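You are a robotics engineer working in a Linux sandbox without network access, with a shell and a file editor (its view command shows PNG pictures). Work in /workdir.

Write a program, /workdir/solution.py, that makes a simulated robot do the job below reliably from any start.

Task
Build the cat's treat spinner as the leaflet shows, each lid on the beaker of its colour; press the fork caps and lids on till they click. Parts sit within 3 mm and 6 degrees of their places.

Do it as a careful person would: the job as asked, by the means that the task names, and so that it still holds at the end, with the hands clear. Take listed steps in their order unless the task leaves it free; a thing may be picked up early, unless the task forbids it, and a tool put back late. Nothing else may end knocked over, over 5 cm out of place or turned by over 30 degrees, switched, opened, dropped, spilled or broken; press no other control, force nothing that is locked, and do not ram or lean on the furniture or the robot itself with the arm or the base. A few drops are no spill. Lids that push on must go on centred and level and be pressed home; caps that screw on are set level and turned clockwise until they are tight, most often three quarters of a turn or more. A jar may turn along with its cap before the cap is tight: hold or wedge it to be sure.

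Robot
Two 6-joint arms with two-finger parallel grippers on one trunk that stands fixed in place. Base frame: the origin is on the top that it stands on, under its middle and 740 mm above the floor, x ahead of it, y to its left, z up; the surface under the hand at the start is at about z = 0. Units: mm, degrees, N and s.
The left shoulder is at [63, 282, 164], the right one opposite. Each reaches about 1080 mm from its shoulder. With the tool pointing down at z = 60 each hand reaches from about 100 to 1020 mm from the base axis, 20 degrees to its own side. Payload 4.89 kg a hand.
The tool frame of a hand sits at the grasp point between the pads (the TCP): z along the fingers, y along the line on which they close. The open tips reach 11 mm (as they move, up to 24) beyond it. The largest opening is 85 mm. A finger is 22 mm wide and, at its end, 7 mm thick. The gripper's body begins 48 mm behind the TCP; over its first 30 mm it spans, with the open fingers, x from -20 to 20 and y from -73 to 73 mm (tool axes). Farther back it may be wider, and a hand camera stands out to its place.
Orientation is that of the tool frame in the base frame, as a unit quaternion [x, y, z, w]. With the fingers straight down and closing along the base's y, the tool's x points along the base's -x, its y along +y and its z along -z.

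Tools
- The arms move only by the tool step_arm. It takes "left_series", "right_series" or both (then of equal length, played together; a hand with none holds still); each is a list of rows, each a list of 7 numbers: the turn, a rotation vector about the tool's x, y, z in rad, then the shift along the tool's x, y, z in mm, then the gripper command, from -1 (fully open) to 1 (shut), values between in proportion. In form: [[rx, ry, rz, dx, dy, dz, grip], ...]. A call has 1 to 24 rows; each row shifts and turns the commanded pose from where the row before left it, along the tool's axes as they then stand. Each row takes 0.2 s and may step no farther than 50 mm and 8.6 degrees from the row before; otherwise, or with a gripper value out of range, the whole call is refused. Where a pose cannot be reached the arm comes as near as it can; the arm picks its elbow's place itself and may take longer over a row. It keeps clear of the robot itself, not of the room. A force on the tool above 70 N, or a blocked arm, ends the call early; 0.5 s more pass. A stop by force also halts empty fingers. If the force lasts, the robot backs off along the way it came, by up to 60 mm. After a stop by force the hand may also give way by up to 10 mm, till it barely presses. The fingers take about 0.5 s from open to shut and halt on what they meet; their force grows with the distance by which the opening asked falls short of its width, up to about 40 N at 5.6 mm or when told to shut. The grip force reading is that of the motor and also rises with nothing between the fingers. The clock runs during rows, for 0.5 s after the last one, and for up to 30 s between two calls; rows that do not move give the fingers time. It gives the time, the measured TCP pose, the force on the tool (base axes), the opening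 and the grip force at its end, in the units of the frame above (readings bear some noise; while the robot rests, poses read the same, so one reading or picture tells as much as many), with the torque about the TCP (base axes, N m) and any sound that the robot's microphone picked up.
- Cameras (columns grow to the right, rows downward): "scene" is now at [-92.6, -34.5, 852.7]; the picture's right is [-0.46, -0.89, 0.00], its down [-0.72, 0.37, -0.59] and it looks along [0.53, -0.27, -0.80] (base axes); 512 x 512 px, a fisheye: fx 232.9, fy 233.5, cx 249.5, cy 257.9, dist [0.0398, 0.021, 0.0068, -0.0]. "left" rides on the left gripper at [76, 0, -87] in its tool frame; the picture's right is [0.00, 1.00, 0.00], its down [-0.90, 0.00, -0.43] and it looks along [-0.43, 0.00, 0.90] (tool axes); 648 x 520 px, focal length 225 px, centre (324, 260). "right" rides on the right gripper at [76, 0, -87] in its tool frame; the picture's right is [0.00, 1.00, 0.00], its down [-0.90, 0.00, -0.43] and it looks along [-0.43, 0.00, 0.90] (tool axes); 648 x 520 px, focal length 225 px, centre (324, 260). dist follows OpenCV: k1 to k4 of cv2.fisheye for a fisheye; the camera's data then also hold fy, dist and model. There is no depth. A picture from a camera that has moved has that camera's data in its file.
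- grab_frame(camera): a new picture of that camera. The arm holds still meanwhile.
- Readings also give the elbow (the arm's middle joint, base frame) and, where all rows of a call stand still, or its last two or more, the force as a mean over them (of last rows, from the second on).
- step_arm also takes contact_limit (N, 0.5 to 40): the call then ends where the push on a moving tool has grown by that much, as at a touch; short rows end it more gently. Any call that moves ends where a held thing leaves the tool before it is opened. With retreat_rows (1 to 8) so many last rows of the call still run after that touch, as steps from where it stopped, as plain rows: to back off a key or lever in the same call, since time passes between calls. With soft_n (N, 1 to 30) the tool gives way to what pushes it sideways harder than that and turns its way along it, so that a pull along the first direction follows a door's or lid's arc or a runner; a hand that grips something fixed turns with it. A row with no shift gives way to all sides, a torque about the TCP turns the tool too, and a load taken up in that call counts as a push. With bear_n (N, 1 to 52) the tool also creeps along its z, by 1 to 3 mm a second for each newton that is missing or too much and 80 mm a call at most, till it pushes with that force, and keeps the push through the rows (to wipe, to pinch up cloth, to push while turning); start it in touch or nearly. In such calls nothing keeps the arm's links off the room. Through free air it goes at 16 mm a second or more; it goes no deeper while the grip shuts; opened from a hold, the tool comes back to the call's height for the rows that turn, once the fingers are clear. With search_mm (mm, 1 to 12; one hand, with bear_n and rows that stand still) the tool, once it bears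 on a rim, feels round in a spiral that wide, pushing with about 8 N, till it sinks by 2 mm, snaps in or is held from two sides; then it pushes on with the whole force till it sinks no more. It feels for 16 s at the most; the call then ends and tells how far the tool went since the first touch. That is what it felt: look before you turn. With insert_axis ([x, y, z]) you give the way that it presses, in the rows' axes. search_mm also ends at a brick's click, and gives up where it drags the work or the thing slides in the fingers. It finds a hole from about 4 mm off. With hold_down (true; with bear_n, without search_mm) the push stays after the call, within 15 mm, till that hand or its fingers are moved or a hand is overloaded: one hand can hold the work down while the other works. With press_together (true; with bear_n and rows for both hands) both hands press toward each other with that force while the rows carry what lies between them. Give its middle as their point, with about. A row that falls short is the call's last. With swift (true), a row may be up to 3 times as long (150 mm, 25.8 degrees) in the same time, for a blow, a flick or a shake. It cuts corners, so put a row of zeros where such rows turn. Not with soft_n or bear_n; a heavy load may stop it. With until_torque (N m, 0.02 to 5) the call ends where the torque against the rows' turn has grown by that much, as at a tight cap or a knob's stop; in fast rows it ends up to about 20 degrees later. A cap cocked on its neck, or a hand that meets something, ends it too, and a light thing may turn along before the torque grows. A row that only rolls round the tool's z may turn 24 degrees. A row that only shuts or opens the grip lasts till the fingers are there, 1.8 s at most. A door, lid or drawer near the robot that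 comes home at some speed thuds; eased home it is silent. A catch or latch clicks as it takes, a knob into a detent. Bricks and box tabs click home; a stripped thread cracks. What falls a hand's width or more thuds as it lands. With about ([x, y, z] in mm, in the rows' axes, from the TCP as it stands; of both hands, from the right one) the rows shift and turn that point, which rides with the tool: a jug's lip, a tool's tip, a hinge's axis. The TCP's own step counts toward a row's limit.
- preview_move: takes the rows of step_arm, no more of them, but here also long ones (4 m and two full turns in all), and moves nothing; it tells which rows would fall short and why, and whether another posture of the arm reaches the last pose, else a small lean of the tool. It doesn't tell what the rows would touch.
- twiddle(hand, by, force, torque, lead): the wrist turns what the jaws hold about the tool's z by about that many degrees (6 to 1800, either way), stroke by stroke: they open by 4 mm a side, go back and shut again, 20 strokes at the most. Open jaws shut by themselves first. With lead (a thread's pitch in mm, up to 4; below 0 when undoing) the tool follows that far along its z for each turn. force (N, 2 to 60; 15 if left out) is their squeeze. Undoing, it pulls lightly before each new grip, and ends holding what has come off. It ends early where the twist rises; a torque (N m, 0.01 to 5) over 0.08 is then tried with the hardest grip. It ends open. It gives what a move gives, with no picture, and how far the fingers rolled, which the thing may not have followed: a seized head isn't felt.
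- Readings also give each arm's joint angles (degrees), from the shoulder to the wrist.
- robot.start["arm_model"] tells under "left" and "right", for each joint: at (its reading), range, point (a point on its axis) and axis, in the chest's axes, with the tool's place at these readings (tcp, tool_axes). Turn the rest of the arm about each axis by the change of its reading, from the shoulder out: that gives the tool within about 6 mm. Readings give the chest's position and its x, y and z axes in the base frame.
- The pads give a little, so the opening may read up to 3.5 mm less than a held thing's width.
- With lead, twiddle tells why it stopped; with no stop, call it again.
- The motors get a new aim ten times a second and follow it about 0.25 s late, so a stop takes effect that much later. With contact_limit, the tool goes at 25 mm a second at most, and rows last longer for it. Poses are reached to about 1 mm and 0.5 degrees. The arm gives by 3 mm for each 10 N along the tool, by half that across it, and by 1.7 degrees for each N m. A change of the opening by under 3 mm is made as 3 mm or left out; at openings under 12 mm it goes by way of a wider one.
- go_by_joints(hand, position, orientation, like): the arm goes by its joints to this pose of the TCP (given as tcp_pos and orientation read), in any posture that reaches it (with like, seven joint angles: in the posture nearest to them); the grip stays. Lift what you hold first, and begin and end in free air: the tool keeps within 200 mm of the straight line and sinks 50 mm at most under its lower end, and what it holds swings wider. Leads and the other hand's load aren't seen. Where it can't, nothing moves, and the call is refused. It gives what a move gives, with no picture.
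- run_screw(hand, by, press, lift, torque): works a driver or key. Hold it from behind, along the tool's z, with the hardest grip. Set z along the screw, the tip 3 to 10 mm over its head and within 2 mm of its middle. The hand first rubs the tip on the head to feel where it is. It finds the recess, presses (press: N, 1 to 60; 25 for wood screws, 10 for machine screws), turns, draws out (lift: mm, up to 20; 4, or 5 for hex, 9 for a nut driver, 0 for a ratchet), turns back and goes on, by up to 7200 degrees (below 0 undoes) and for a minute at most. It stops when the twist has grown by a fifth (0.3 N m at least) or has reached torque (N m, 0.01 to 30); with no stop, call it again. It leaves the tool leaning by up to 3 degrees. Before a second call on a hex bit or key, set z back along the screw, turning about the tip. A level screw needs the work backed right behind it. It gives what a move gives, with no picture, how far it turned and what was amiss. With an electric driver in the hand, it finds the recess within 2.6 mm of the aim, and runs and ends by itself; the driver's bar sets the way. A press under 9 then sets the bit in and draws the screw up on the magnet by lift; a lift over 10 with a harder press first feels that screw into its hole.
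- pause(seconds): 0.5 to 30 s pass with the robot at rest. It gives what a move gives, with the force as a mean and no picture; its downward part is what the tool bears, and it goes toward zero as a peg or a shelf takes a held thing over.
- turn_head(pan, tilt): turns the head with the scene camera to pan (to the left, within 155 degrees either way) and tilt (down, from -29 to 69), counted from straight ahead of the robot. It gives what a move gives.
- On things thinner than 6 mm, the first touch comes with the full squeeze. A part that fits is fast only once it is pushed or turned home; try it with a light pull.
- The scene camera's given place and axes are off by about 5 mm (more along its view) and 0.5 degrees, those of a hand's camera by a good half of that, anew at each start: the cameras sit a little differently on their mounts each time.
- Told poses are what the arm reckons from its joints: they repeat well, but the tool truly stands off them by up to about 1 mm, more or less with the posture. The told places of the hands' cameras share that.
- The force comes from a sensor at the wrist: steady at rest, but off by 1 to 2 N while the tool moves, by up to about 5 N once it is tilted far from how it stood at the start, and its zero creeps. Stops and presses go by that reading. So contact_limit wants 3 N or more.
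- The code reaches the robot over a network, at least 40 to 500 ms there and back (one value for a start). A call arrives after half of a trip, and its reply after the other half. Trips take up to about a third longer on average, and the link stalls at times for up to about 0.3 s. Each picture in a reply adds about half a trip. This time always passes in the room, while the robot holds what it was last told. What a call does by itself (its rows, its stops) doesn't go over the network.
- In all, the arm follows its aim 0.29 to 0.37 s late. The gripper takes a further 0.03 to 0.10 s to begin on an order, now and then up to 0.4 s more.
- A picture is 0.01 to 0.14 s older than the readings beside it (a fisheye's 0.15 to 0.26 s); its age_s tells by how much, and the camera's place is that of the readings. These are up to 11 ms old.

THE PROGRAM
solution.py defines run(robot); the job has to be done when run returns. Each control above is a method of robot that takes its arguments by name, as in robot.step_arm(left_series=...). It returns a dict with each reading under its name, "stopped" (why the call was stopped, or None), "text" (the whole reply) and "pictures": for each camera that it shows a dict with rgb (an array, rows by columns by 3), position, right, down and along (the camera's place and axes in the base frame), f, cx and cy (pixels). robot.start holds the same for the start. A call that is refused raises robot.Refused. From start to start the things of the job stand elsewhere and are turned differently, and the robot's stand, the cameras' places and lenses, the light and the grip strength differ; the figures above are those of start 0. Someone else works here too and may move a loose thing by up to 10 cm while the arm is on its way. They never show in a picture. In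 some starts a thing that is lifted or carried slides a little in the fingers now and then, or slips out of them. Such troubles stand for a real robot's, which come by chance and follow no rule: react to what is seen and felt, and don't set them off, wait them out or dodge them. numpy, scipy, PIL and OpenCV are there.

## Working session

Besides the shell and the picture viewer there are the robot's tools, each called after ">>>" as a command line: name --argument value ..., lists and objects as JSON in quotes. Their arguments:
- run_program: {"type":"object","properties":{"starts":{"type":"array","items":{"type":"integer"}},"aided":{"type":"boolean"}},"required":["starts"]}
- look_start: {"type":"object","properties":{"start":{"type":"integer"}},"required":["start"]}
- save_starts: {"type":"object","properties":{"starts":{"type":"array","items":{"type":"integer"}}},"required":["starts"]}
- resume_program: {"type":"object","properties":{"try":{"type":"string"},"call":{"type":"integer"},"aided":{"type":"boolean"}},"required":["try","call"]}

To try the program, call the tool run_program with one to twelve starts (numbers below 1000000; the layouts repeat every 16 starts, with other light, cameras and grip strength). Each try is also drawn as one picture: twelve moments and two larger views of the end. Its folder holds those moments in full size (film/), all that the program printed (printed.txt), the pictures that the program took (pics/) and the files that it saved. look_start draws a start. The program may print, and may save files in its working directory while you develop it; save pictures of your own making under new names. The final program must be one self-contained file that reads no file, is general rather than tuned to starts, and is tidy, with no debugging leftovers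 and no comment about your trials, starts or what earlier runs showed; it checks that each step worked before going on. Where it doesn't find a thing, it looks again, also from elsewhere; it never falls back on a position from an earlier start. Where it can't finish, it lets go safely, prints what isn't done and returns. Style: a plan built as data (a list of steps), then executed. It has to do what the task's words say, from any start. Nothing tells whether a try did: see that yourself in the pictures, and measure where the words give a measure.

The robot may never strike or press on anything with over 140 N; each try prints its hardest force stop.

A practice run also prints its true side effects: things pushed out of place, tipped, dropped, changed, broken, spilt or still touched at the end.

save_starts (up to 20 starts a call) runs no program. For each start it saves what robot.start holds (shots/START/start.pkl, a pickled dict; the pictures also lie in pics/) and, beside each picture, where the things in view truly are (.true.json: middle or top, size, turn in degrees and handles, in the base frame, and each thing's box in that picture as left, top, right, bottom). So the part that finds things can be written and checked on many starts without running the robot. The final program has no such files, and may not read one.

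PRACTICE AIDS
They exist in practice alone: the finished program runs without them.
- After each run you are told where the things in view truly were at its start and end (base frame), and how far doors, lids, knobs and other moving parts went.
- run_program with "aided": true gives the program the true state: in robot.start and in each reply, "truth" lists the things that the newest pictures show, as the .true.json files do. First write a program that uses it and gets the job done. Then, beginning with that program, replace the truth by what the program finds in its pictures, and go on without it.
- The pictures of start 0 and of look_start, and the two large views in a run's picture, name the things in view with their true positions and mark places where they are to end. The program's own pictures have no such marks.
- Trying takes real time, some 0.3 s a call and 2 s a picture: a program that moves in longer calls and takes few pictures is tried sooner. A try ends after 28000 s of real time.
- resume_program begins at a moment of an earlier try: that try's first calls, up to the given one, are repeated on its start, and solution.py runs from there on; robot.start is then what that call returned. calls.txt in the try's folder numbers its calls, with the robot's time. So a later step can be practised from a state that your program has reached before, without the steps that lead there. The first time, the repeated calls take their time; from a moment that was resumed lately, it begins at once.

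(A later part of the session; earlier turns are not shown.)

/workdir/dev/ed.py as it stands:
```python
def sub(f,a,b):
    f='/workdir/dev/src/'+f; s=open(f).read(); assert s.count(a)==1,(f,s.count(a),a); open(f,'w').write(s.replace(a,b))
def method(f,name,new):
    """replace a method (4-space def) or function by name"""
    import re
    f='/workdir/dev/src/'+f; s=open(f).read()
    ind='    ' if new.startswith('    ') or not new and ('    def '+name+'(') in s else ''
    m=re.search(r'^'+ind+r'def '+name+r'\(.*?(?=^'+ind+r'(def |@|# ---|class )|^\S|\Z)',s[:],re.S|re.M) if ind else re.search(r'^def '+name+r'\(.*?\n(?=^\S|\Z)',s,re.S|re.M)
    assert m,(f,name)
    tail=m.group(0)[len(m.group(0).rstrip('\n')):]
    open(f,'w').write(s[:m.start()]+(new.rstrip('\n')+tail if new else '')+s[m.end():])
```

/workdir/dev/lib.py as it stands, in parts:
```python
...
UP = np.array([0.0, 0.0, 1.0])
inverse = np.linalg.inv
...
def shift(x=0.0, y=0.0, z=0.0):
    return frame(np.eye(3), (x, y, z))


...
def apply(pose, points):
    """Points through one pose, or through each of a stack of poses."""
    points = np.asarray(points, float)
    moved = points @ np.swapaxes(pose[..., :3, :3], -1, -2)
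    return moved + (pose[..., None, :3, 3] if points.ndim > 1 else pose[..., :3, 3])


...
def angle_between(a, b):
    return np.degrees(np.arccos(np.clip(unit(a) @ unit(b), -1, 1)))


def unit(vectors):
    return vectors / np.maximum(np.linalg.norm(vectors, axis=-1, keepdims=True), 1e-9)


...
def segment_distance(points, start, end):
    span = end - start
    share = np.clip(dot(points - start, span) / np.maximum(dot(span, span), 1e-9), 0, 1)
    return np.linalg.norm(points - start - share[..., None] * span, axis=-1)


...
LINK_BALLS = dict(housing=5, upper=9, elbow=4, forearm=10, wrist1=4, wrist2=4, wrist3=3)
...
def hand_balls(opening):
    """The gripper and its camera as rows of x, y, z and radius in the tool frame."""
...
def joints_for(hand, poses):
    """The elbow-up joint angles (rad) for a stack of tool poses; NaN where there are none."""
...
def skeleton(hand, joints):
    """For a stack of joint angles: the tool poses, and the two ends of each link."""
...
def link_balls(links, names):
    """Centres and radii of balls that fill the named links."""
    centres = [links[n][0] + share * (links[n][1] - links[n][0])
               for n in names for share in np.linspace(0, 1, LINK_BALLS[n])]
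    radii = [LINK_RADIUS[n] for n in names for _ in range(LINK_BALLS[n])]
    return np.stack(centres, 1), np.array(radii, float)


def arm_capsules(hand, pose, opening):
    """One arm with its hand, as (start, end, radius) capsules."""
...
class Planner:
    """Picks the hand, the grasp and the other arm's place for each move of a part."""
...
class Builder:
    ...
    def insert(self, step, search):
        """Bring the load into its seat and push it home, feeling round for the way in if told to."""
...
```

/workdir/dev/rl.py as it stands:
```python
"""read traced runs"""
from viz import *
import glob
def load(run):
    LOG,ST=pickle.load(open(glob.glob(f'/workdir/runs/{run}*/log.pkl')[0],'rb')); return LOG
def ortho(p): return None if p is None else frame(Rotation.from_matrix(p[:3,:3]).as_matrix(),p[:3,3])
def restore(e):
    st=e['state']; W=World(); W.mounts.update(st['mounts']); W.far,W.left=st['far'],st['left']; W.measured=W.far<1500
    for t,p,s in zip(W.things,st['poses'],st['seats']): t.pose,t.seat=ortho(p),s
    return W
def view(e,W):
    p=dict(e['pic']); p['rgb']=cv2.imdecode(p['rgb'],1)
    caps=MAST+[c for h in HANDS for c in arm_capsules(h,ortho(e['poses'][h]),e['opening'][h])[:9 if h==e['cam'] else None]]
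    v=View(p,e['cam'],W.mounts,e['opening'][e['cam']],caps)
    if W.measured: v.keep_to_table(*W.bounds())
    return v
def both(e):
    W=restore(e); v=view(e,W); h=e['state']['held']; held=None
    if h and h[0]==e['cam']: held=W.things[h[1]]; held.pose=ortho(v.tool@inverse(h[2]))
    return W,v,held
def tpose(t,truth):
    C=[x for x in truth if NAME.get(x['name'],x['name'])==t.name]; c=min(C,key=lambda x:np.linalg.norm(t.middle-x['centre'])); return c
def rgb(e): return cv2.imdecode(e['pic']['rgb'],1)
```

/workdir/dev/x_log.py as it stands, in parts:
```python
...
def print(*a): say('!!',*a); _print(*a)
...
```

```bash
cd /workdir; ls runs | tail -3; grep -v "^    \." runs/017_start0/trace.txt | cut -c1-190 | sed -n 1,200p | grep -v "aim base" | head -120
```

```text
016_start0
017_start0
017_start2
survey 14 t=97 782.0 642.0 {'left': [3.7, -0.3, -2.2, 0.1, -0.0, 0.1], 'right': [1.5, 1.3, -4.3, -0.1, 0.3, -0.0]} lost []
   [('leaflet', ([0.6, -2.6, 0.2], -0.3, 0.0, 0))]
STEP trough call 34 pic 14 t=97
 take trough [118.5, 199.0, 11.0] left cost 1.4 tilt 14/14 park (0, 360, 400) 
   took: moved [0.2, -2.1] w 50.0
   load 16 [-0.1, 0.0, 0.0, 0.0, 0.1, -0.0] ev 0.88/78 ([0.5, -0.1, 0.1], 0.2, 0.1, 0)
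   load 17 [0.1, 0.0, 0.0, 0.0, 0.0, -0.0] ev 0.90/78 ([0.9, -0.3, -0.3], 0.2, 0.1, 0)
   lower 6 -> [-0.4, -0.6, -0.7] clicks 0
   released ([0.1, -0.2, -0.4], 0.2, 0.1, 0)
   sits trough [0.0, -0.3, -0.7, -0.2, -0.5, -0.2] ev 0.97/128
STEP upright call 57 pic 19 t=150
 take upright [288.3, 281.3, 56.5] left cost 0.3 tilt 0/0 park (0, 360, 400) 
   took: moved [0.5, -0.1] w 30.0
   load 21 [-0.5, -0.0, -0.0, -0.0, -0.7, 0.0] ev 0.80/64 ([0.3, 1.6, 2.3], 0.3, 0.6, 0)
   load 22 [-0.3, 0.0, -0.0, -0.0, 0.1, 0.0] ev 0.83/64 ([0.4, 1.5, 2.5], 0.3, 0.1, 1)
   lower 6 -> [-0.3, 0.5, 3.0] clicks 0
   lower 14 -> [-0.3, 0.6, 3.0] clicks 0
   released ([0.5, 0.2, 2.4], 0.3, 0.5, 0)
   sits upright [-0.8, 0.0, -1.7, 0.0, 0.9, 0.3] ev 0.84/76
STEP upright call 80 pic 24 t=197
 take upright [138.1, 38.2, 56.5] left cost 0.3 tilt 0/0 park (0, 360, 400) 
   took: moved [1.2, 0.0] w 30.0
   load 26 [-0.4, 0.0, 0.0, 0.0, 0.3, -0.0] ev 0.79/62 ([0.9, -0.4, -0.1], -0.0, 0.3, 0)
   load 27 [0.1, 0.0, 0.0, 0.0, -0.0, 0.0] ev 0.78/62 ([0.0, 0.4, -0.4], -0.0, 0.5, 1)
   lower 6 -> [-0.3, 0.0, -1.0] clicks 0
   lower 14 -> [-0.4, -0.1, -1.0] clicks 0
   released ([0.5, 0.2, -1.3], 0.3, 0.3, 0)
   sits upright [-0.1, -0.3, -0.3, -0.2, 0.1, -0.0] ev 0.87/76
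STEP upright call 102 pic 29 t=243
 take upright [418.4, 67.3, 56.5] left cost 0.4 tilt 0/0 park (0, 360, 400) 
   took: moved [0.6, 0.0] w 30.0
   load 31 [-0.6, -0.0, 2.6, -0.0, 0.4, -0.0] ev 0.74/58 ([0.9, -0.1, 2.9], -0.6, 0.4, 0)
   load 32 [-0.1, 0.0, -0.0, 0.0, 0.1, 0.0] ev 0.67/62 ([0.7, 0.4, 2.8], -0.6, 0.2, 1)
   lower 6 -> [-0.2, -1.1, 20.6] clicks 0
!! upright: the upright stuck 21 mm above its seat
   load 33 [-0.7, -0.0, -2.6, 0.0, 0.5, -0.0] ev 0.78/59 ([0.4, 1.0, -0.1], -0.6, 0.6, 1)
   load 34 [0.6, -0.0, 0.0, -0.0, 0.2, 0.0] ev 0.69/62 ([0.7, -0.4, 2.1], 0.4, 0.1, 1)
   lower 6 -> [-0.1, 1.0, 2.5] clicks 0
   lower 14 -> [-0.4, 0.1, 2.1] clicks 0
   released ([0.3, -0.0, 1.5], 0.4, 0.2, 0)
   sits upright [-0.7, 0.2, -1.1, 0.2, 0.8, -0.0] ev 0.83/74
STEP upright call 134 pic 36 t=308
 take upright [412.9, 353.1, 56.5] left cost 0.8 tilt 0/0 park (0, 360, 400) 
   took: moved [-0.8, 0.6] w 30.0
    * 146 [] stopped in row 18 (left hand): the held thing left the tool; the commanded pose is now the measured one thud F [-0.3, -0.2, 0.5] w 0.0 
!! upright: the upright is not in the fingers
 examine [419.6, -58.9, 239.9] pic 38 call 146
 take upright [494.6, 59.8, 15.0] left cost 7.3 tilt 44/45 park (-25, 360, 400) relay [472.0, 52.0, 0.0]
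   took: moved [-2.2, -1.1] w 18.0
   load 44 [-0.0, 0.1, 0.0, -0.2, 0.0, -0.0] ev 0.37/48 ([0.3, -0.4, -2.1], 0.1, 0.1, 0)
   lower 4 -> [-0.4, 0.7, -1.6] clicks 0
   released ([0.5, -0.3, -2.1], -0.1, 0.1, 0)
 take upright [471.9, 52.5, 56.5] right cost 0.7 tilt 0/0 park (0, 360, 400) 
   took: moved [-1.5, -0.3] w 30.0
   load 48 [1.1, 0.1, 2.6, 0.0, -0.7, 0.0] ev 0.61/44 ([-1.0, -0.2, 2.3], 0.2, 0.7, 0)
   load 49 [-0.9, 0.0, -3.4, 0.0, 0.6, 0.0] ev 0.73/44 ([-1.3, 0.2, -1.0], 0.2, 0.3, 0)
   lower 6 -> [-0.2, 0.4, -1.2] clicks 0
   lower 14 -> [0.1, 0.2, -1.3] clicks 0
   released ([-1.0, -0.2, -0.8], 0.0, 0.1, 0)
   sits upright [0.1, -0.2, -0.3, -0.2, -0.1, -0.0] ev 0.77/76
STEP red beaker call 199 pic 51 t=443
 take red beaker [479.1, -146.6, 40.0] right cost 0.4 tilt 0/0 park (0, 360, 400) 
   took: moved [-1.0, 0.1] w 50.0
   load 53 [0.8, -0.1, -0.0, -0.0, -0.7, 1.0] ev 0.90/101 ([-1.0, 0.5, 0.4], 0.6, 0.5, 0)
   load 54 [0.3, -0.1, -0.0, -0.0, -0.3, 0.3] ev 0.85/92 ([-0.8, 0.2, 0.3], 1.1, 0.2, 1)
   lower 6 -> [0.3, 0.0, 0.6] clicks 0
   released ([0.4, -0.6, 0.4], 0.2, 0.3, 0)
   sits red beaker [-0.7, -0.3, -0.3, -0.4, 0.5, 0.3] ev 0.67/112
STEP yellow beaker call 220 pic 56 t=482
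 take yellow beaker [409.9, -460.6, 40.0] right cost 0.3 tilt 0/0 park (0, 360, 400) 
   took: moved [-1.0, -0.1] w 50.0
   load 58 [-1.3, 0.0, 0.0, -0.0, 1.5, 1.0] ev 0.63/100 ([-0.7, 0.8, 0.0], 1.1, 1.2, 0)
   load 59 [0.7, 0.0, -0.0, -0.0, -0.3, 0.3] ev 0.72/95 ([-0.4, 0.4, -0.1], 1.5, 0.4, 1)
   lower 6 -> [0.3, 0.4, 0.1] clicks 0
   released ([-0.3, -0.1, 0.4], 1.5, 0.4, 0)
   sits yellow beaker [-0.6, -0.3, -0.2, -0.2, 0.4, -0.3] ev 0.62/112
STEP blue beaker call 241 pic 61 t=523
 take blue beaker [343.3, -326.8, 40.0] right cost 0.5 tilt 0/0 park (0, 360, 400) 
   took: moved [1.5, 0.2] w 50.0
   load 63 [-0.2, -0.1, 0.0, -0.0, -0.5, 1.3] ev 0.72/101 ([-0.9, 0.7, 0.1], 1.3, 0.8, 0)
   load 64 [0.5, -0.1, -0.0, -0.0, -0.4, 0.1] ev 0.65/95 ([-0.9, 0.8, -0.0], 1.2, 0.6, 0)
   lower 6 -> [0.4, 0.3, -0.4] clicks 0
   released ([0.1, 1.0, -0.3], 0.2, 0.4, 0)
   sits blue beaker [-0.4, 0.3, -0.1, 0.2, 0.4, -0.1] ev 0.59/111
STEP cap call 262 pic 66 t=562
 take cap [449.0, 203.7, 8.5] right cost 0.6 tilt 0/0 park (-25, 360, 400) 
   took: moved [-1.1, -1.0] w 36.8
   load 68 [0.9, -0.0, -3.6, -0.0, -0.9, 0.0] ev 0.91/26 ([-1.4, 0.4, -2.0], 0.2, 0.8, 0)
   load 69 [0.0, -0.0, -0.0, -0.0, -0.0, 0.0] ev 0.56/24 ([-1.1, 0.6, -2.9], 0.2, 0.6, 1)
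   lower 6 -> [0.0, 0.7, -2.1] clicks 0
   lower 24 -> [0.2, 0.8, -2.6] clicks 0
   released ([-1.1, 1.4, -3.4], 0.1, 0.2, 0)
   sits cap [-0.4, 0.1, -1.3, -0.4, 0.2, 0.8] ev 0.88/48
   PRESS
    * 289 [('contact_limit', 25)] touch snap F [-0.1, -0.3, 1.4] w 12.0 
   sits cap [-0.5, 0.1, -1.4, 0.0, 0.6, -0.0] ev 0.91/50
STEP cap call 292 pic 72 t=619
 take cap [355.2, 194.0, 8.5] right cost 0.4 tilt 0/0 park (-25, 360, 400) 
   took: moved [-2.7, -1.3] w 36.8
   load 74 [0.7, 0.0, -0.0, 0.0, -0.3, 0.0] ev 0.67/18 ([-0.3, -2.0, 3.1], 0.1, 0.3, 0)
   load 75 [-0.6, 0.0, -3.1, 0.0, 0.5, -0.0] ev 0.73/28 ([-1.2, -1.2, 0.1], 0.1, 0.5, 0)
   lower 6 -> [0.5, -0.2, 3.5] clicks 0
!! cap: the cap stuck 3 mm above its seat
   load 76 [-1.0, 0.0, 0.0, 0.0, 0.8, 0.0] ev 0.79/18 ([-0.4, -0.2, 0.2], -0.1, 0.7, 1)
   load 77 [0.8, 0.0, -0.0, 0.0, -0.5, 0.0] ev 0.83/27 ([-1.1, -1.2, 0.3], -0.1, 0.6, 1)
   lower 6 -> [-0.3, 0.2, 3.6] clicks 0
    * 322 [('contact_limit', 24)] None snap F [-4.6, -0.8, 30.4] w 36.8 
   lower 24 -> [0.1, 0.3, -0.9] clicks 1
   released ([0.1, -0.3, -0.5], 0.1, 0.4, 0)
   sits cap [-0.6, 0.2, -0.8, -0.1, 0.6, -0.3] ev 0.73/48
STEP cap call 326 pic 79 t=729
 take cap [312.1, 334.2, 8.5] right cost 0.5 tilt 0/0 park (-25, 360, 400) 
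   took: moved [0.6, 0.1] w 37.2
   load 81 [-0.4, 0.0, -3.2, 0.0, 0.3, -0.0] ev 0.88/18 ([-0.9, 1.4, -2.5], 0.3, 0.6, 1)
   load 82 [0.2, 0.0, -0.0, -0.0, -0.2, -0.0] ev 0.83/26 ([-1.1, 0.5, -2.3], 0.3, 0.3, 1)
   lower 6 -> [0.3, -0.4, -1.7] clicks 0
   lower 24 -> [1.0, 0.9, -2.3] clicks 0
   released ([0.6, 0.9, -3.3], 0.5, 0.2, 0)
   sits cap [-0.3, 0.1, -0.8, -0.4, 0.0, -0.0] ev 0.92/47
   PRESS
```

View /workdir/runs/017_start0/film.png

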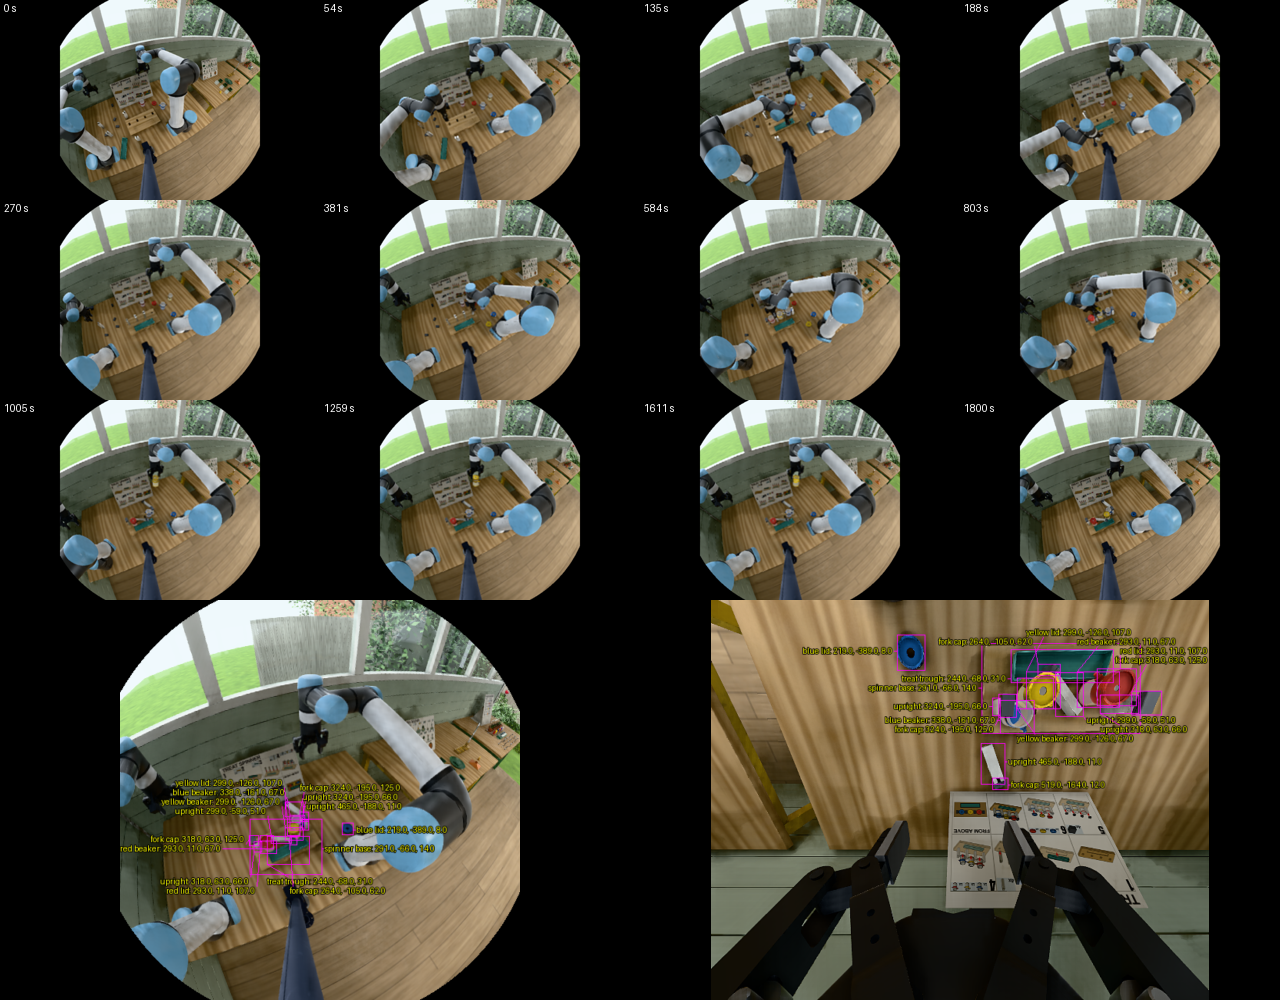

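```bash
cd /workdir; grep -v "^    \." runs/017_start0/trace.txt | cut -c1-260 | awk '/STEP red lid/{p=1} p' | head -60; echo; grep -v "^    \." runs/017_start2/trace.txt | cut -c1-190 | awk '/STEP cap/{p=1} p' | head -130
```

```text
STEP red lid call 379 pic 90 t=846
 take red lid [439.9, -268.9, 8.0] left cost 0.2 tilt 0/0 park (-25, 360, 400) 
   took: moved [0.1, 0.4] w 56.4
   load 92 [-0.0, -0.1, 4.5, 0.4, -0.1, -0.0] ev 0.90/19 ([0.8, 0.3, -0.2], 0, 0.6, 1)
   aim base [0.6, -0.3, -0.9, 0.2, -0.0, 0.1] ev 0.67/318 host [-0.3, 0.0] ([0.5, -1.2, -1.2], 0.2, 0.1, 0)
   load 93 [0.0, 0.2, 0.0, -0.4, 0.1, -0.0] ev 0.83/16 ([0.5, 0.1, -0.2], 0, 0.1, 1)
   aim base [-0.5, -0.0, 0.4, -0.0, -0.1, 0.0] ev 0.77/267 host [-0.3, -0.8] ([0.5, -0.7, -0.8], 0.2, 0.1, 0)
   lower 6 -> [0.7, -0.2, 1.7] clicks 0
    * 398 [('contact_limit', 24)] touch snap F [-0.2, 0.3, 2.1] w 56.4 
   lower 24 -> [0.2, -0.9, 0.4] clicks 1
   released ([0.6, 0.5, 0.1], 0, 0.6, 0)
   sits red lid [0.5, -0.1, 2.1, -0.4, -0.2, 0.1] ev 0.90/35
STEP yellow lid call 401 pic 95 t=894
 take yellow lid [148.4, -287.5, 8.0] right cost 2.9 tilt 30/29 park (-25, 360, 400) 
!! yellow lid: things are not as they were round the yellow lid
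 examine [148.6, -287.8, 8.0] pic 97 call 408
 take yellow lid [147.9, -287.6, 8.0] right cost 2.5 tilt 30/29 park (-25, 360, 400) 
   took: moved [1.0, -0.2] w 56.0
   load 103 [-0.0, -0.0, 0.1, -0.0, -0.7, -0.0] ev 0.75/24 ([-0.4, 0.2, -1.0], 0, 0.4, 1)
   aim base [-0.4, -0.3, 0.2, -0.0, 0.0, -0.1] ev 0.73/307 host [-0.0, -0.0] ([0.1, -0.6, -0.8], 0.2, 0.1, 0)
   load 104 [-0.6, -0.0, 3.0, -0.0, -0.1, -0.0] ev 0.76/23 ([-0.4, -0.2, 2.3], 0, 0.5, 1)
   aim base [0.2, -0.3, -0.4, -0.1, 0.0, -0.0] ev 0.72/296 host [0.0, -0.0] ([-0.1, -0.9, -1.2], 0.2, 0.2, 0)
   lower 6 -> [-0.2, -0.4, 6.9] clicks 0
!! yellow lid: the yellow lid stuck 7 mm above its seat
   load 105 [-0.1, -0.0, -0.0, -0.0, 0.4, -0.0] ev 0.81/24 ([-0.7, -0.4, 2.2], 0, 0.4, 1)
   aim base [-0.4, -0.2, 0.2, 0.1, -0.1, 0.0] ev 0.76/314 host [-0.0, -0.0] ([-0.3, -0.5, -1.0], 0.2, 0.1, 0)
   load 106 [0.1, -0.0, 0.0, -0.0, -0.2, -0.0] ev 0.75/23 ([-0.2, -0.3, 2.3], 0, 0.4, 0)
   aim base [0.4, -0.1, -0.4, -0.1, 0.1, 0.1] ev 0.76/297 host [-0.0, 0.0] ([-0.4, -0.9, -1.4], 0.3, 0.2, 0)
   lower 6 -> [-0.2, 0.3, 4.4] clicks 0
    * 447 [('contact_limit', 24)] touch snap F [-0.7, -1.4, 1.3] w 56.0 
   lower 24 -> [0.4, 1.2, 2.8] clicks 1
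   released ([-0.8, -0.2, 1.8], 0, 0.1, 0)
   sits yellow lid [-0.4, 0.3, 2.9, -0.4, -0.6, -0.0] ev 0.68/29
!! yellow lid: the yellow lid does not sit home
 take yellow lid [321.5, -65.3, 133.7] right cost 0.3 tilt 0/0 park (-25, 360, 400) 
   took: moved [-0.5, -1.0] w 56.8
   load 110 [0.4, -0.2, -0.0, -0.4, -0.7, 0.0] ev 0.74/21 ([-1.1, -1.8, 2.5], 0, 1.1, 1)
!! yellow lid: the base is not where it was
 examine [291.0, -66.7, 13.4] pic 111 call 463
   load 111 [0.4, -0.2, -0.0, -0.2, -0.4, 0.0] ev 0.53/21 ([2.1, 0.1, 1.8], 0, 19.0, 21)
   load 112 [-0.2, 0.1, -0.0, 0.3, 0.5, 0.0] ev 0.59/27 ([-0.9, -2.4, 1.4], 0, 19.4, 21)
   load 113 [0.2, -0.1, -0.0, -0.2, -0.3, 0.0] ev 0.41/27 ([-3.7, 0.1, 2.3], 0, 19.0, 21)
   load 114 [0.3, -0.2, -0.0, 0.0, 0.1, -0.0] ev 0.57/27 ([-0.4, 2.8, 1.6], 0, 19.3, 21)
   load 123 [-0.3, 0.1, -4.4, 0.3, 0.5, -0.0] ev 0.46/29 ([-3.3, 0.4, -1.5], 0, 10.1, 9)
    * 492 [] None thud F [0.5, -0.2, -2.2] w 56.8 
   load 124 [-0.0, 0.0, 4.3, 0.1, 0.1, 0.0] ev 0.59/27 ([-1.8, 0.2, 3.1], 0, 25.3, 25)
   load 125 [-0.0, 0.0, -0.0, 0.0, 0.1, -0.0] ev 0.50/27 ([-2.2, 0.3, 3.5], 0, 20.0, 19)
   load 126 [-0.0, 0.0, -0.0, -0.0, -0.0, 0.0] ev 0.23/27 ([-2.7, -0.1, 2.6], 0, 10.4, 10)
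   load 127 [0.0, 0.0, 0.0, -0.1, -0.2, 0.0] ev 0.67/27 ([-2.1, -0.2, 3.5], 0, 25.3, 24)
   load 128 [0.1, -0.0, 0.0, 0.0, 0.0, 0.0] ev 0.41/27 ([-3.1, 0.3, 3.2], 0, 10.6, 10)
   load 129 [-0.0, 0.0, 0.0, 0.0, 0.0, 0.0] ev 0.61/23 ([-1.3, -1.3, 3.2], 0, 10.3, 10)
   load 130 [0.1, -0.0, 0.0, -0.1, -0.2, 0.0] ev 0.76/9 ([-0.6, -2.2, 2.2], 0, 9.5, 11)
!! yellow lid: the base or the yellow lid is not to be found
   load 139 [0.0, -0.0, -0.0, 0.0, 0.0, 0.0] ev 0.19/27 ([-2.4, 0.1, 2.7], 0, 10.6, 10)
   load 140 [-0.0, 0.0, -0.0, 0.1, 0.1, 0.0] ev 0.58/27 ([-1.8, -0.1, 3.5], 0, 25.3, 25)
   load 141 [0.1, -0.0, -0.0, 0.0, 0.0, 0.0] ev 0.54/27 ([-1.5, 0.3, 3.0], 0, 20.6, 20)
   load 142 [-0.1, 0.0, -0.0, -0.0, -0.0, -0.0] ev 0.28/27 ([-2.1, 0.3, 3.2], 0, 10.2, 10)
   load 143 [-0.0, 0.0, 0.0, -0.1, -0.2, 0.0] ev 0.63/27 ([-1.3, -0.3, 3.4], 0, 25.5, 24)
   load 144 [0.2, -0.1, -0.0, -0.1, -0.1, 0.0] ev 0.45/27 ([-2.1, -0.3, 3.0], 0, 11.0, 10)
   load 145 [-0.0, 0.0, -0.0, 0.1, 0.1, 0.0] ev 0.57/23 ([-1.1, -1.6, 3.5], 0, 10.5, 10)

STEP cap call 231 pic 58 t=435
 take cap [141.4, -63.9, 8.5] right cost 0.3 tilt 0/0 park (0, 360, 400) 
   took: moved [-0.7, -0.3] w 36.8
   load 60 [0.1, -0.0, -0.0, -0.0, 0.1, 0.0] ev 0.92/24 ([-1.3, 0.9, 0.2], -0.1, 0.0, 0)
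   aim base [0.7, -0.3, 0.6, 0.0, 0.2, 0.0] ev 0.69/437 host [-0.2, 0.1] ([-0.2, 0.2, -0.2], -0.0, 0.2, 0)
   load 61 [-0.2, -0.0, -0.0, -0.0, 0.2, 0.0] ev 0.91/25 ([-1.3, -0.0, -0.4], -0.1, 0.2, 0)
   aim base [-0.0, -0.1, -0.2, -0.0, 0.0, -0.1] ev 0.63/364 host [-0.3, 0.1] ([-0.3, 0.2, -0.4], -0.1, 0.2, 0)
   lower 6 -> [0.2, 0.5, 0.7] clicks 0
   lower 24 -> [0.7, 2.0, -0.1] clicks 0
   released ([0.3, 1.5, -0.7], -0.1, 0.7, 0)
   sits cap [-0.5, 0.0, -0.2, 0.0, 0.4, -0.3] ev 0.90/48
   PRESS
    * 257 [('contact_limit', 25)] touch snap F [-0.5, -0.7, 1.6] w 12.4 
   sits cap [-0.1, -0.0, -1.0, -0.5, 0.2, -0.2] ev 0.95/46
STEP cap call 260 pic 64 t=491
 take cap [226.6, 278.3, 8.5] right cost 0.7 tilt 0/0 park (0, 360, 400) 
   took: moved [-0.4, 0.9] w 36.8
   load 66 [-1.1, -0.0, 0.0, -0.0, 0.5, -0.0] ev 0.79/16 ([-1.4, 0.2, 0.4], 0.2, 0.6, 0)
   aim base [-0.4, -0.1, -1.3, -0.1, 0.2, 0.0] ev 0.75/511 host [-0.3, 0.1] ([-0.1, 0.4, -0.9], 0.1, 0.1, 0)
   load 67 [0.4, 0.0, -0.0, 0.0, -0.3, 0.0] ev 0.90/24 ([-0.7, 0.6, -0.5], 0.2, 0.5, 1)
   aim base [-0.2, 0.0, -0.1, 0.0, 0.0, 0.0] ev 0.73/466 host [-0.3, 0.3] ([-0.0, 0.5, -1.0], 0.1, 0.1, 0)
   lower 6 -> [0.4, 0.4, 3.8] clicks 0
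!! cap: the cap stuck 4 mm above its seat
   load 68 [-0.4, -0.0, 0.0, -0.0, 0.2, -0.0] ev 0.78/16 ([-1.0, 0.3, 0.2], 0.2, 0.4, 1)
   aim base [0.1, 0.2, 0.2, -0.1, -0.1, -0.0] ev 0.74/512 host [-0.1, 0.1] ([0.2, 0.4, -0.8], 0.1, 0.1, 0)
   load 69 [0.5, 0.0, -0.0, -0.0, -0.4, -0.0] ev 0.92/24 ([-1.1, 0.1, 0.2], 0.2, 0.4, 1)
   aim base [-0.1, -0.2, 0.1, 0.0, 0.0, -0.0] ev 0.73/469 host [-0.2, 0.4] ([-0.0, 0.5, -0.7], 0.1, 0.2, 0)
   lower 6 -> [0.1, 0.1, 3.9] clicks 0
    * 290 [('contact_limit', 24)] touch snap F [-0.1, -1.7, 3.2] w 36.8 
   lower 24 -> [0.8, 0.5, 0.0] clicks 1
   released ([-0.4, 0.0, -0.1], 0.2, 0.1, 0)
   sits cap [-0.2, 0.1, -0.5, 0.1, -0.0, -0.4] ev 0.64/48
STEP cap call 293 pic 71 t=597
 take cap [515.5, 466.4, 8.5] left cost 0.7 tilt 0/0 park (-25, 360, 400) 
   took: moved [-0.1, -0.7] w 36.8
   load 73 [0.6, 0.0, -0.0, 0.0, 0.1, -0.0] ev 0.87/24 ([1.1, -1.0, 0.3], 0.3, 0.1, 0)
   aim base [0.8, 1.6, -0.3, 0.1, 0.0, 0.1] ev 0.82/442 host [-0.2, -0.1] ([1.4, -0.3, -0.7], 0.3, 0.0, 0)
   load 74 [-0.2, -0.0, -0.0, -0.0, 0.3, 0.0] ev 0.92/24 ([1.0, 0.3, 0.0], 0.3, 0.3, 0)
   aim base [-0.2, -0.1, -0.1, -0.0, -0.0, -0.1] ev 0.80/399 host [-0.2, -0.2] ([1.3, -0.2, -0.8], 0.2, 0.0, 0)
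   lower 6 -> [0.2, 0.6, 0.8] clicks 0
   lower 24 -> [0.4, -0.5, 0.9] clicks 0
   released ([0.7, -0.7, -0.4], -0.1, 0.4, 0)
   sits cap [0.2, 0.1, 0.9, -0.1, 0.1, -0.8] ev 0.66/48
   PRESS
    * 319 [('contact_limit', 25)] touch snap F [-0.3, 0.9, 1.4] w 12.4 
   sits cap [0.3, -0.0, 0.0, 0.0, -0.1, 0.2] ev 0.70/47
STEP cap call 322 pic 77 t=654
 take cap [229.3, 438.4, 8.5] right cost 1.6 tilt 0/0 park (0, 230, 580) 
    preview right hand would fall short: row 6, 7 (row 6: the arm would meet the robot's body; short by 8.0 mm and 0.0 degrees; no clear posture reaches the last pose from here; it does with
!! cap: there is no room to take the cap so
 take cap [228.4, 438.9, 8.5] left cost 4.6 tilt 44/44 park (-25, 360, 400) 
    * 329 [] None  F [0.2, -0.4, 0.1] w 51.1 d as far as the arm can: row 1 (row 1: the arm would meet the robot's body; short by 9.0 mm and 0.0 degrees)
right joints allow a turn about the tool's z of: [330.0, -20.0]
chest position: [0.1, -0.0, 164.0]
chest axes: [[1.0, 0.0, 0.0], [0.0, 1.0, 0.0], [0.0, 0.0, 1.0]]
head pan, tilt: [-2.3, 59.6]
!! cap: the left arm has no way to [420. 286. 400.]
 take cap [228.4, 438.9, 8.5] right cost 5.2 tilt 0/0 park (0, 230, 580) 
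    preview right hand would fall short: row 6, 7 (row 6: the arm would meet the robot's body; short by 9.0 mm and 0.0 degrees; no clear posture reaches the last pose from here; it does with
!! cap: there is no room to take the cap so
 take cap [228.1, 438.6, 8.5] left cost 8.6 tilt 45/45 park (-25, 360, 400) 
   took: moved [2.5, 0.9] w 37.2
   load 81 [-1.0, -0.0, -0.1, -0.0, 1.7, -0.0] ev 0.90/24 ([0.6, -0.3, -0.3], 0.3, 1.5, 0)
   aim base [0.1, 0.3, 0.5, 0.0, -0.1, 0.0] ev 0.71/74 host [0.0, 0.0] ([1.5, 0.2, -0.5], 0.3, 0.0, 0)
   load 82 [-0.4, -0.0, -3.3, -0.0, 0.1, -0.0] ev 0.90/24 ([0.6, -0.6, -3.8], 0.2, 0.1, 2)
   aim base [0.2, 0.0, 0.3, 0.0, -0.0, 0.0] ev 0.54/51 host [0.0, -0.0] ([1.4, 0.0, -0.2], 0.3, 0.0, 0)
   lower 6 -> [-0.1, -0.0, -2.6] clicks 0
   lower 24 -> [0.4, -0.8, -3.1] clicks 0
   released ([1.4, -1.4, -3.8], 0.2, 0.6, 0)
   sits cap [-0.1, 0.0, -0.2, 0.3, 0.3, 0.3] ev 0.94/50
   PRESS
   sits cap [-0.2, -0.0, -0.6, 0.1, -0.0, -0.0] ev 0.85/50
!! cap: the cap does not sit home
 take cap [356.9, -179.1, 123.9] left cost 0.3 tilt 0/0 park (-25, 360, 400) 
   took: moved [-0.1, 0.2] w 37.2
   load 87 [0.7, 0.0, 0.0, 0.0, -0.1, -0.0] ev 0.92/24 ([0.3, -0.8, -1.6], 0.1, 0.3, 1)
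   aim base [-0.3, 0.0, 1.1, -0.0, 0.1, -0.3] ev 0.81/384 host [0.0, 0.2] ([1.2, 0.0, -0.3], 0.0, 0.2, 0)
   load 88 [-0.2, 0.0, -0.0, 0.0, 0.1, -0.0] ev 0.82/24 ([0.3, -1.0, -1.6], 0.1, 0.1, 1)
   aim base [0.0, 0.0, 0.1, -0.0, 0.1, -0.0] ev 0.78/304 host [0.0, 0.2] ([1.3, -0.0, -0.2], 0.0, 0.3, 0)
   lower 6 -> [-0.3, -0.8, -0.8] clicks 0
    * 385 [('contact_limit', 24)] None snap F [-2.9, -0.9, 16.8] w 37.2 
   lower 24 -> [0.2, -0.7, -2.3] clicks 1
   released ([0.6, -1.9, -2.7], 0.1, 0.1, 0)
   sits cap [0.0, -0.0, -2.2, -0.0, 0.1, -0.3] ev 0.87/44
STEP red lid call 389 pic 90 t=779
 take red lid [86.7, -200.9, 8.0] right cost 1.4 tilt 14/14 park (0, 230, 580) 
   took: moved [0.1, 0.2] w 56.9
   load 92 [-0.1, 0.0, -0.0, 0.1, 0.2, -0.0] ev 0.87/28 ([-1.1, 0.4, -0.1], 0, 0.2, 0)
   aim base [-0.3, -0.8, 0.3, 0.1, -0.2, 0.0] ev 0.77/435 host [-0.1, -0.4] ([0.3, 0.6, -0.3], 0.1, 0.1, 0)
   load 93 [0.1, -0.1, 0.0, -0.3, -0.6, -0.0] ev 0.89/28 ([-1.4, 0.8, 0.4], 0, 0.8, 0)
   aim base [0.3, -0.2, -0.1, -0.0, -0.0, 0.0] ev 0.80/360 host [-0.1, -0.0] ([0.1, 0.4, -0.4], 0.1, 0.1, 0)
   lower 6 -> [-0.6, 0.3, 5.3] clicks 0
!! red lid: the red lid stuck 5 mm above its seat
   load 94 [-0.2, 0.1, -0.0, 0.2, 0.4, -0.0] ev 0.92/28 ([-0.9, 0.6, 0.8], 0, 0.7, 1)
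   aim base [-0.4, 0.2, 0.2, 0.0, 0.1, 0.0] ev 0.78/431 host [-0.0, -0.5] ([0.3, 0.7, -0.2], 0.1, 0.0, 0)
   load 95 [0.0, -0.0, 0.0, -0.1, -0.3, -0.0] ev 0.91/29 ([-0.2, 0.2, 0.2], 0, 0.2, 1)
   aim base [0.2, -0.1, -0.4, -0.0, -0.1, 0.0] ev 0.81/371 host [0.0, 0.0] ([0.2, 0.5, -0.6], 0.1, 0.1, 0)
   lower 6 -> [0.3, 0.9, 5.8] clicks 0
    * 418 [('bear_n', 10), ('search_mm', 4)] stopped in row 3 (right hand): it sank and bears again, or is held from two sides; the commanded pose is now the measured one snap F [-0.9, -1.6,
   released ([-0.2, 0.4, 0.2], 0, 0.6, 0)
   sits red lid [-0.3, -0.0, 0.7, 0.2, 0.2, 0.1] ev 0.87/39
STEP yellow lid call 422 pic 97 t=860
 take yellow lid [319.7, -376.8, 8.0] right cost 0.3 tilt 0/0 park (0, 230, 580) 
   took: moved [-0.0, 0.2] w 56.4
   load 99 [-0.1, 0.0, 0.0, -0.1, -0.4, -0.0] ev 0.65/21 ([-1.3, 0.7, -0.3], 0, 0.5, 0)
   aim base [-0.2, -0.2, -0.8, -0.1, 0.0, -0.0] ev 0.82/396 host [0.0, 0.1] ([-0.0, 0.8, -1.0], 0.2, 0.2, 0)
   load 100 [-0.1, 0.0, -3.1, 0.0, 0.1, -0.0] ev 0.58/21 ([-1.2, 0.3, -3.3], 0, 0.2, 1)
   aim base [0.1, 0.0, 0.7, -0.0, 0.1, -0.0] ev 0.80/341 host [0.1, 0.4] ([0.0, 0.7, -0.3], 0.2, 0.2, 0)
   lower 6 -> [-0.1, -0.1, -0.1] clicks 0
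   lower 24 -> [0.3, 0.2, -3.1] clicks 0
   released ([-0.4, 1.0, -4.0], 0, 0.5, 0)
   sits yellow lid [0.3, 0.6, 1.8, -0.1, -0.1, 0.0] ev 0.71/36
   PRESS
    * 448 [('contact_limit', 25)] None snap F [-0.7, -0.3, 16.9] w 27.6 
   sits yellow lid [0.2, -0.6, 1.1, -0.0, -0.0, -0.0] ev 0.78/37
STEP blue lid call 451 pic 103 t=923
 take blue lid [386.3, -273.2, 8.0] right cost 0.2 tilt 0/0 park (0, 230, 580) 
   took: moved [-0.2, 0.8] w 56.9
   load 105 [0.5, -0.0, 0.0, -0.0, -1.6, -0.0] ev 0.89/21 ([-1.2, 1.3, -0.9], 0, 2.0, 1)
   aim base [-0.9, 0.1, -0.1, -0.0, -0.1, 0.0] ev 0.74/293 host [-0.2, -0.7] ([0.0, 1.6, -1.0], 0.3, 0.1, 0)
   load 106 [-0.2, -0.0, 0.0, -0.0, -0.2, 0.0] ev 0.86/20 ([-0.8, 0.6, -0.4], 0, 0.6, 1)
   aim base [0.4, 0.0, -0.1, -0.0, 0.0, -0.1] ev 0.81/224 host [-0.0, 0.2] ([0.0, 1.1, -1.1], 0.3, 0.1, 0)
   lower 6 -> [0.5, -0.9, 1.8] clicks 0
    * 470 [('contact_limit', 24)] None snap F [-1.7, -2.1, 21.1] w 56.9 
   lower 24 -> [1.4, 0.8, -1.8] clicks 1
   released ([-0.1, 2.3, -2.5], 0, 0.1, 0)
   sits blue lid [0.3, 0.4, 1.4, -0.0, 0.1, -0.0] ev 0.82/37
END t=974 calls 476 pics 108 simtime 761.4
```

```bash
cd /workdir; tail -1 runs/017_start0/trace.txt; tail -3 runs/017_start0/calls.txt | cut -c1-200; ls -la --time-style=full-iso runs/017_start0 runs/017_start2 | cut -c30-120
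cat > dev/t_slide.py <<'E'
from rl import *
for run in sys.argv[1:]:
    L=load(run); last=None
    for i,e in enumerate(L):
        h=e['state']['held']
        if not h or h[0]!=e['cam'] or not e['truth'] or i>108: last=None; continue
        W,v,t=both(e)
        if last is None: g0=h[2]
        last=1
        p=v.tool@inverse(g0); t.pose=ortho(p)
        try: c=tpose(t,e['truth'])
        except ValueError: continue
        d=np.array(c['centre'])-t.middle; y=v.tool[:3,1]; x=unit(np.cross(y,UP))*-1
        print(run,i,t.name,h[0][0],'tilt %d'%angle_between(v.tool[:3,2],-UP),'dx %.1f dy %.1f dz %.1f'%(d@x,d@y,d[2]),'tilt',c['tilt'])
E
python3 dev/t_slide.py 017_start0 017_start2 | awk '{k=$1 $3 $4; printf "%s%s", (NR%2? "\n" $0 : " | " $(NF-7)" "$(NF-6)" "$(NF-5)" "$(NF-4)" "$(NF-3)" "$(NF-2)" "$NF), ""}'
```

```text
END t=3533 calls 818 pics 276 simtime 1799.9
816 1796.6 s step_arm
817 1797.0 s grab_frame
818 1799.9 s step_arm


  4096 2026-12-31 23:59:02.817174224 +0000 .
  4096 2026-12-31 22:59:35.861043855 +0000 ..
 18037 1970-01-01 00:00:00.000000000 +0000 calls.txt
  4096 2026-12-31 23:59:02.349174207 +0000 film
292754 1970-01-01 00:00:00.000000000 +0000 film.png
767614 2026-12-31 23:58:30.241173033 +0000 log.pkl
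 20480 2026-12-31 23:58:28.259022002 +0000 pics
   993 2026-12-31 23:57:06.389169969 +0000 printed.txt
 92409 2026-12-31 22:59:35.867781328 +0000 solution.py
 23557 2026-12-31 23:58:30.099361992 +0000 trace.txt



 4096 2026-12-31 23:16:09.433080169 +0000 .
 4096 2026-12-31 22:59:35.861043855 +0000 ..
10199 1970-01-01 00:00:00.000000000 +0000 calls.txt
 4096 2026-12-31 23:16:09.205080161 +0000 film
85890 1970-01-01 00:00:00.000000000 +0000 film.png
26501 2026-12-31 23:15:50.057079461 +0000 log.pkl
12288 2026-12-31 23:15:45.231254740 +0000 pics
  300 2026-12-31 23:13:21.489074031 +0000 printed.txt
92409 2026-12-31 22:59:33.943289873 +0000 solution.py
16773 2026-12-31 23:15:50.021377714 +0000 trace.txt

017_start0 16 trough l tilt 15 dx 0.0 dy -0.5 dz -0.1 tilt 0 | dx 0.3 dy -0.9 dz 0.3 0
017_start0 21 upright l tilt 0 dx -0.4 dy -0.3 dz -2.3 tilt 0 | dx -0.0 dy -0.4 dz -2.5 1
017_start0 26 upright l tilt 0 dx 0.3 dy -0.9 dz 0.1 tilt 0 | dx -0.4 dy -0.0 dz 0.4 1
017_start0 31 upright l tilt 0 dx 0.3 dy -1.0 dz -0.3 tilt 0 | dx -0.2 dy -0.8 dz -0.2 1
017_start0 33 upright l tilt 0 dx -0.5 dy -0.5 dz 0.0 tilt 1 | dx 0.1 dy -0.8 dz -2.1 1
017_start0 44 upright l tilt 44 dx 0.3 dy -0.1 dz 2.1 tilt 0 | dx 0.2 dy -1.1 dz 0.3 0
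017_start0 49 upright r tilt 0 dx 0.3 dy -1.4 dz 0.3 tilt 0 | dx 0.2 dy -1.1 dz -0.4 0
017_start0 54 red beaker r tilt 0 dx -0.2 dy -1.0 dz -0.3 tilt 1 | dx 0.5 dy -0.8 dz -0.0 0
017_start0 59 yellow beaker r tilt 1 dx 0.6 dy -0.5 dz 0.1 tilt 1 | dx 1.3 dy -0.9 dz -0.1 0
017_start0 64 blue beaker r tilt 0 dx 1.1 dy -1.0 dz 0.0 tilt 0 | dx -0.4 dy -1.4 dz -1.6 0
017_start0 69 cap r tilt 0 dx -0.1 dy -1.1 dz -0.7 tilt 1 | dx -1.3 dy -0.4 dz -3.1 0
017_start0 75 cap r tilt 0 dx -0.9 dy -1.3 dz -3.2 tilt 0 | dx -0.9 dy -0.4 dz -3.3 1
017_start0 77 cap r tilt 1 dx -1.1 dy -1.1 dz -3.4 tilt 1 | dx 1.1 dy -0.9 dz -0.7 1
017_start0 82 cap r tilt 0 dx 0.4 dy -1.1 dz -0.9 tilt 1 | dx -0.3 dy -1.2 dz -0.1 0
017_start0 88 cap l tilt 0 dx 0.4 dy -0.9 dz 0.0 tilt 0 | dx -0.4 dy -0.8 dz 4.7 1
017_start0 93 red lid l tilt 0 dx -0.1 dy -0.5 dz 4.8 tilt 1 | dx 0.3 dy -0.4 dz 1.1 1
017_start0 104 yellow lid r tilt 30 dx 0.6 dy -0.4 dz 0.7 tilt 1 | dx 0.4 dy -0.8 dz 0.8 1
017_start0 106 yellow lid r tilt 30 dx 0.5 dy -0.3 dz 0.7 tilt 0 | dx -1.3 dy -1.0 dz -0.6 0
017_start2 17 trough l tilt 0 dx -0.2 dy -0.0 dz -0.7 tilt 0 | dx 0.2 dy -0.3 dz 0.3 0
017_start2 22 upright l tilt 0 dx 0.4 dy -0.3 dz 0.4 tilt 1 | dx -0.3 dy -0.4 dz 0.1 0
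017_start2 27 upright l tilt 0 dx -0.4 dy -0.6 dz 0.1 tilt 0 | dx 1.2 dy -0.5 dz -0.5 0
017_start2 32 upright l tilt 0 dx 0.4 dy 0.0 dz -0.1 tilt 0 | dx 1.1 dy -0.0 dz -0.4 0
017_start2 37 upright l tilt 0 dx 1.1 dy -0.1 dz 0.2 tilt 0 | dx 0.2 dy -0.9 dz 0.5 0
017_start2 42 red beaker r tilt 0 dx -0.2 dy -1.1 dz 0.3 tilt 1 | dx -0.6 dy 0.7 dz -0.1 0
017_start2 50 yellow beaker r tilt 0 dx -0.0 dy -0.7 dz 0.4 tilt 0 | dx 0.0 dy -0.7 dz 0.4 0
017_start2 55 blue beaker r tilt 0 dx 1.5 dy -1.5 dz -0.1 tilt 0 | dx 1.0 dy -1.1 dz -1.1 0
017_start2 60 cap r tilt 0 dx 0.6 dy -1.4 dz -0.2 tilt 0 | dx -0.2 dy -1.3 dz 0.3 0
017_start2 66 cap r tilt 0 dx -0.9 dy -1.4 dz -0.4 tilt 0 | dx -0.2 dy -0.7 dz 0.4 1
017_start2 68 cap r tilt 0 dx -0.8 dy -1.0 dz -0.2 tilt 1 | dx -0.6 dy -1.2 dz -0.2 1
017_start2 73 cap l tilt 0 dx 0.4 dy -1.2 dz -0.3 tilt 0 | dx -0.8 dy -0.9 dz -0.0 0
017_start2 81 cap l tilt 44 dx 0.5 dy 0.6 dz 0.2 tilt 0 | dx 0.6 dy 0.6 dz 0.4 2
017_start2 87 cap l tilt 0 dx 0.0 dy -0.4 dz 1.6 tilt 1 | dx 0.5 dy -0.4 dz 1.6 1
017_start2 92 red lid r tilt 14 dx 0.4 dy -1.1 dz 0.1 tilt 0 | dx 0.8 dy -1.5 dz -0.4 0
017_start2 94 red lid r tilt 15 dx 0.7 dy -1.0 dz -0.8 tilt 1 | dx 0.4 dy -0.4 dz -0.2 1
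017_start2 99 yellow lid r tilt 0 dx 0.7 dy -1.3 dz 0.3 tilt 0 | dx 0.5 dy -1.2 dz 0.2 1
017_start2 105 blue lid r tilt 0 dx 0.9 dy -1.3 dz 0.9 tilt 1 | dx 0.5 dy -0.9 dz 0.4 1
```

```bash
cd /workdir; head -12 runs/017_start2/trace.txt | cut -c1-400; grep -A1 preview runs/017_start2/trace.txt | cut -c1-330; sed -n 322,334p runs/017_start2/calls.txt; cat > /tmp/t.py <<'E'
import sys; sys.path.insert(0,'/workdir/dev')
from rl import *
L=load('017_start2')
for i in (77,78):
    e=L[i]; W=restore(e); P=Planner(W); print(i,e['cam'],e['call'],e['poses']['right'][:3,3],e['poses']['left'][:3,3],e['opening'])
    tool=ortho(e['poses']['right'])
    other=arm_capsules('left',ortho(e['poses']['left']),85)
    names='foot column housing upper elbow forearm wrist1 wrist2 wrist3 h1 h2 h3 f1 f2'.split()
    for d in (-60,-30,0,40,80,100,115,130):
        p=tool@shift(z=d); j=joints_for('right',[p]); poses,links=skeleton('right',j)
        B=hand_balls(51); parts={'tool':(apply(poses,B[:,:3]),B[:,3])}
        for n in LINK_BALLS: parts[n]=link_balls(links,(n,))
        G=sorted((float((segment_distance(c,a,b)-r-R).min()),n,m,int((segment_distance(c,a,b)-r-R).argmin())) for n,(c,r) in parts.items() for m,(a,b,R) in zip(names,other))
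        print(d,[(round(g),n,m,k) for g,n,m,k in G[:4]])
E
python3 /tmp/t.py
```

```text
survey 14 t=75 782.0 646.0 {'left': [-0.7, -1.4, 1.5, 0.3, 0.0, -0.3], 'right': [-0.6, 1.2, -0.1, -0.1, -0.1, 0.3]} lost []
   []
STEP trough call 34 pic 14 t=75
 take trough [396.7, 245.7, 11.0] right cost 0.7 tilt 0/0 park (-25, 360, 400) 
!! trough: the left arm has no way to [443. 451. 400.]
 take trough [396.7, 245.7, 11.0] left cost 0.9 tilt 0/0 park (0, 360, 400) 
   took: moved [1.1, -0.7] w 49.9
   load 16 [0.8, 0.0, -0.0, 0.0, -0.2, -0.0] ev 0.72/82 ([1.1, 2.0, 0.5], -0.1, 0.4, 0)
   aim base [0.4, 0.7, 0.1, -0.0, 0.1, 0.1] ev 0.97/103 host [0.0, 0.0] ([1.0, -0.3, -0.4], 0.2, 0.1, 0)
   load 17 [-1.1, -0.0, -4.9, -0.0, -3.0, -0.0] ev 0.57/114 ([-0.0, -0.6, -4.3], 0.4, 3.3, 0)
   aim base [0.2, -0.0, -0.2, -0.0, 0.0, -0.0] ev 0.92/78 host [0.0, 0.0] ([1.0, -0.4, -0.6], 0.2, 0.1, 0)
   lower 6 -> [-0.0, 0.5, -3.7] clicks 0
    preview right hand would fall short: row 6, 7 (row 6: the arm would meet the robot's body; short by 8.0 mm and 0.0 degrees; no clear posture reaches the last pose from here; it does with the tool turned by [10.0, 11.0, 0.0] degrees about the base axes)
!! cap: there is no room to take the cap so
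--
    preview right hand would fall short: row 6, 7 (row 6: the arm would meet the robot's body; short by 9.0 mm and 0.0 degrees; no clear posture reaches the last pose from here; it does with the tool turned by [10.0, 11.0, 0.0] degrees about the base axes)
!! cap: there is no room to take the cap so
322 517.5 s grab_frame
323 522.0 s step_arm
324 528.0 s step_arm
325 531.3 s step_arm
326 533.2 s step_arm
327 533.4 s grab_frame
328 533.8 s preview_move
329 535.6 s step_arm
330 537.3 s step_arm
331 538.3 s step_arm
332 539.3 s step_arm
333 539.5 s grab_frame
334 539.9 s preview_move
77 right 327 [228.61 439.68 156.51] [290.77 287.3  579.82] {'left': 85.2, 'right': 51.1}Traceback (most recent call last):
  File "/tmp/t.py", line 14, in <module>
    print(d,[(round(g),n,m,k) for g,n,m,k in G[:4]])
              ~~~~~^^^
ValueError: cannot convert float NaN to integer
```

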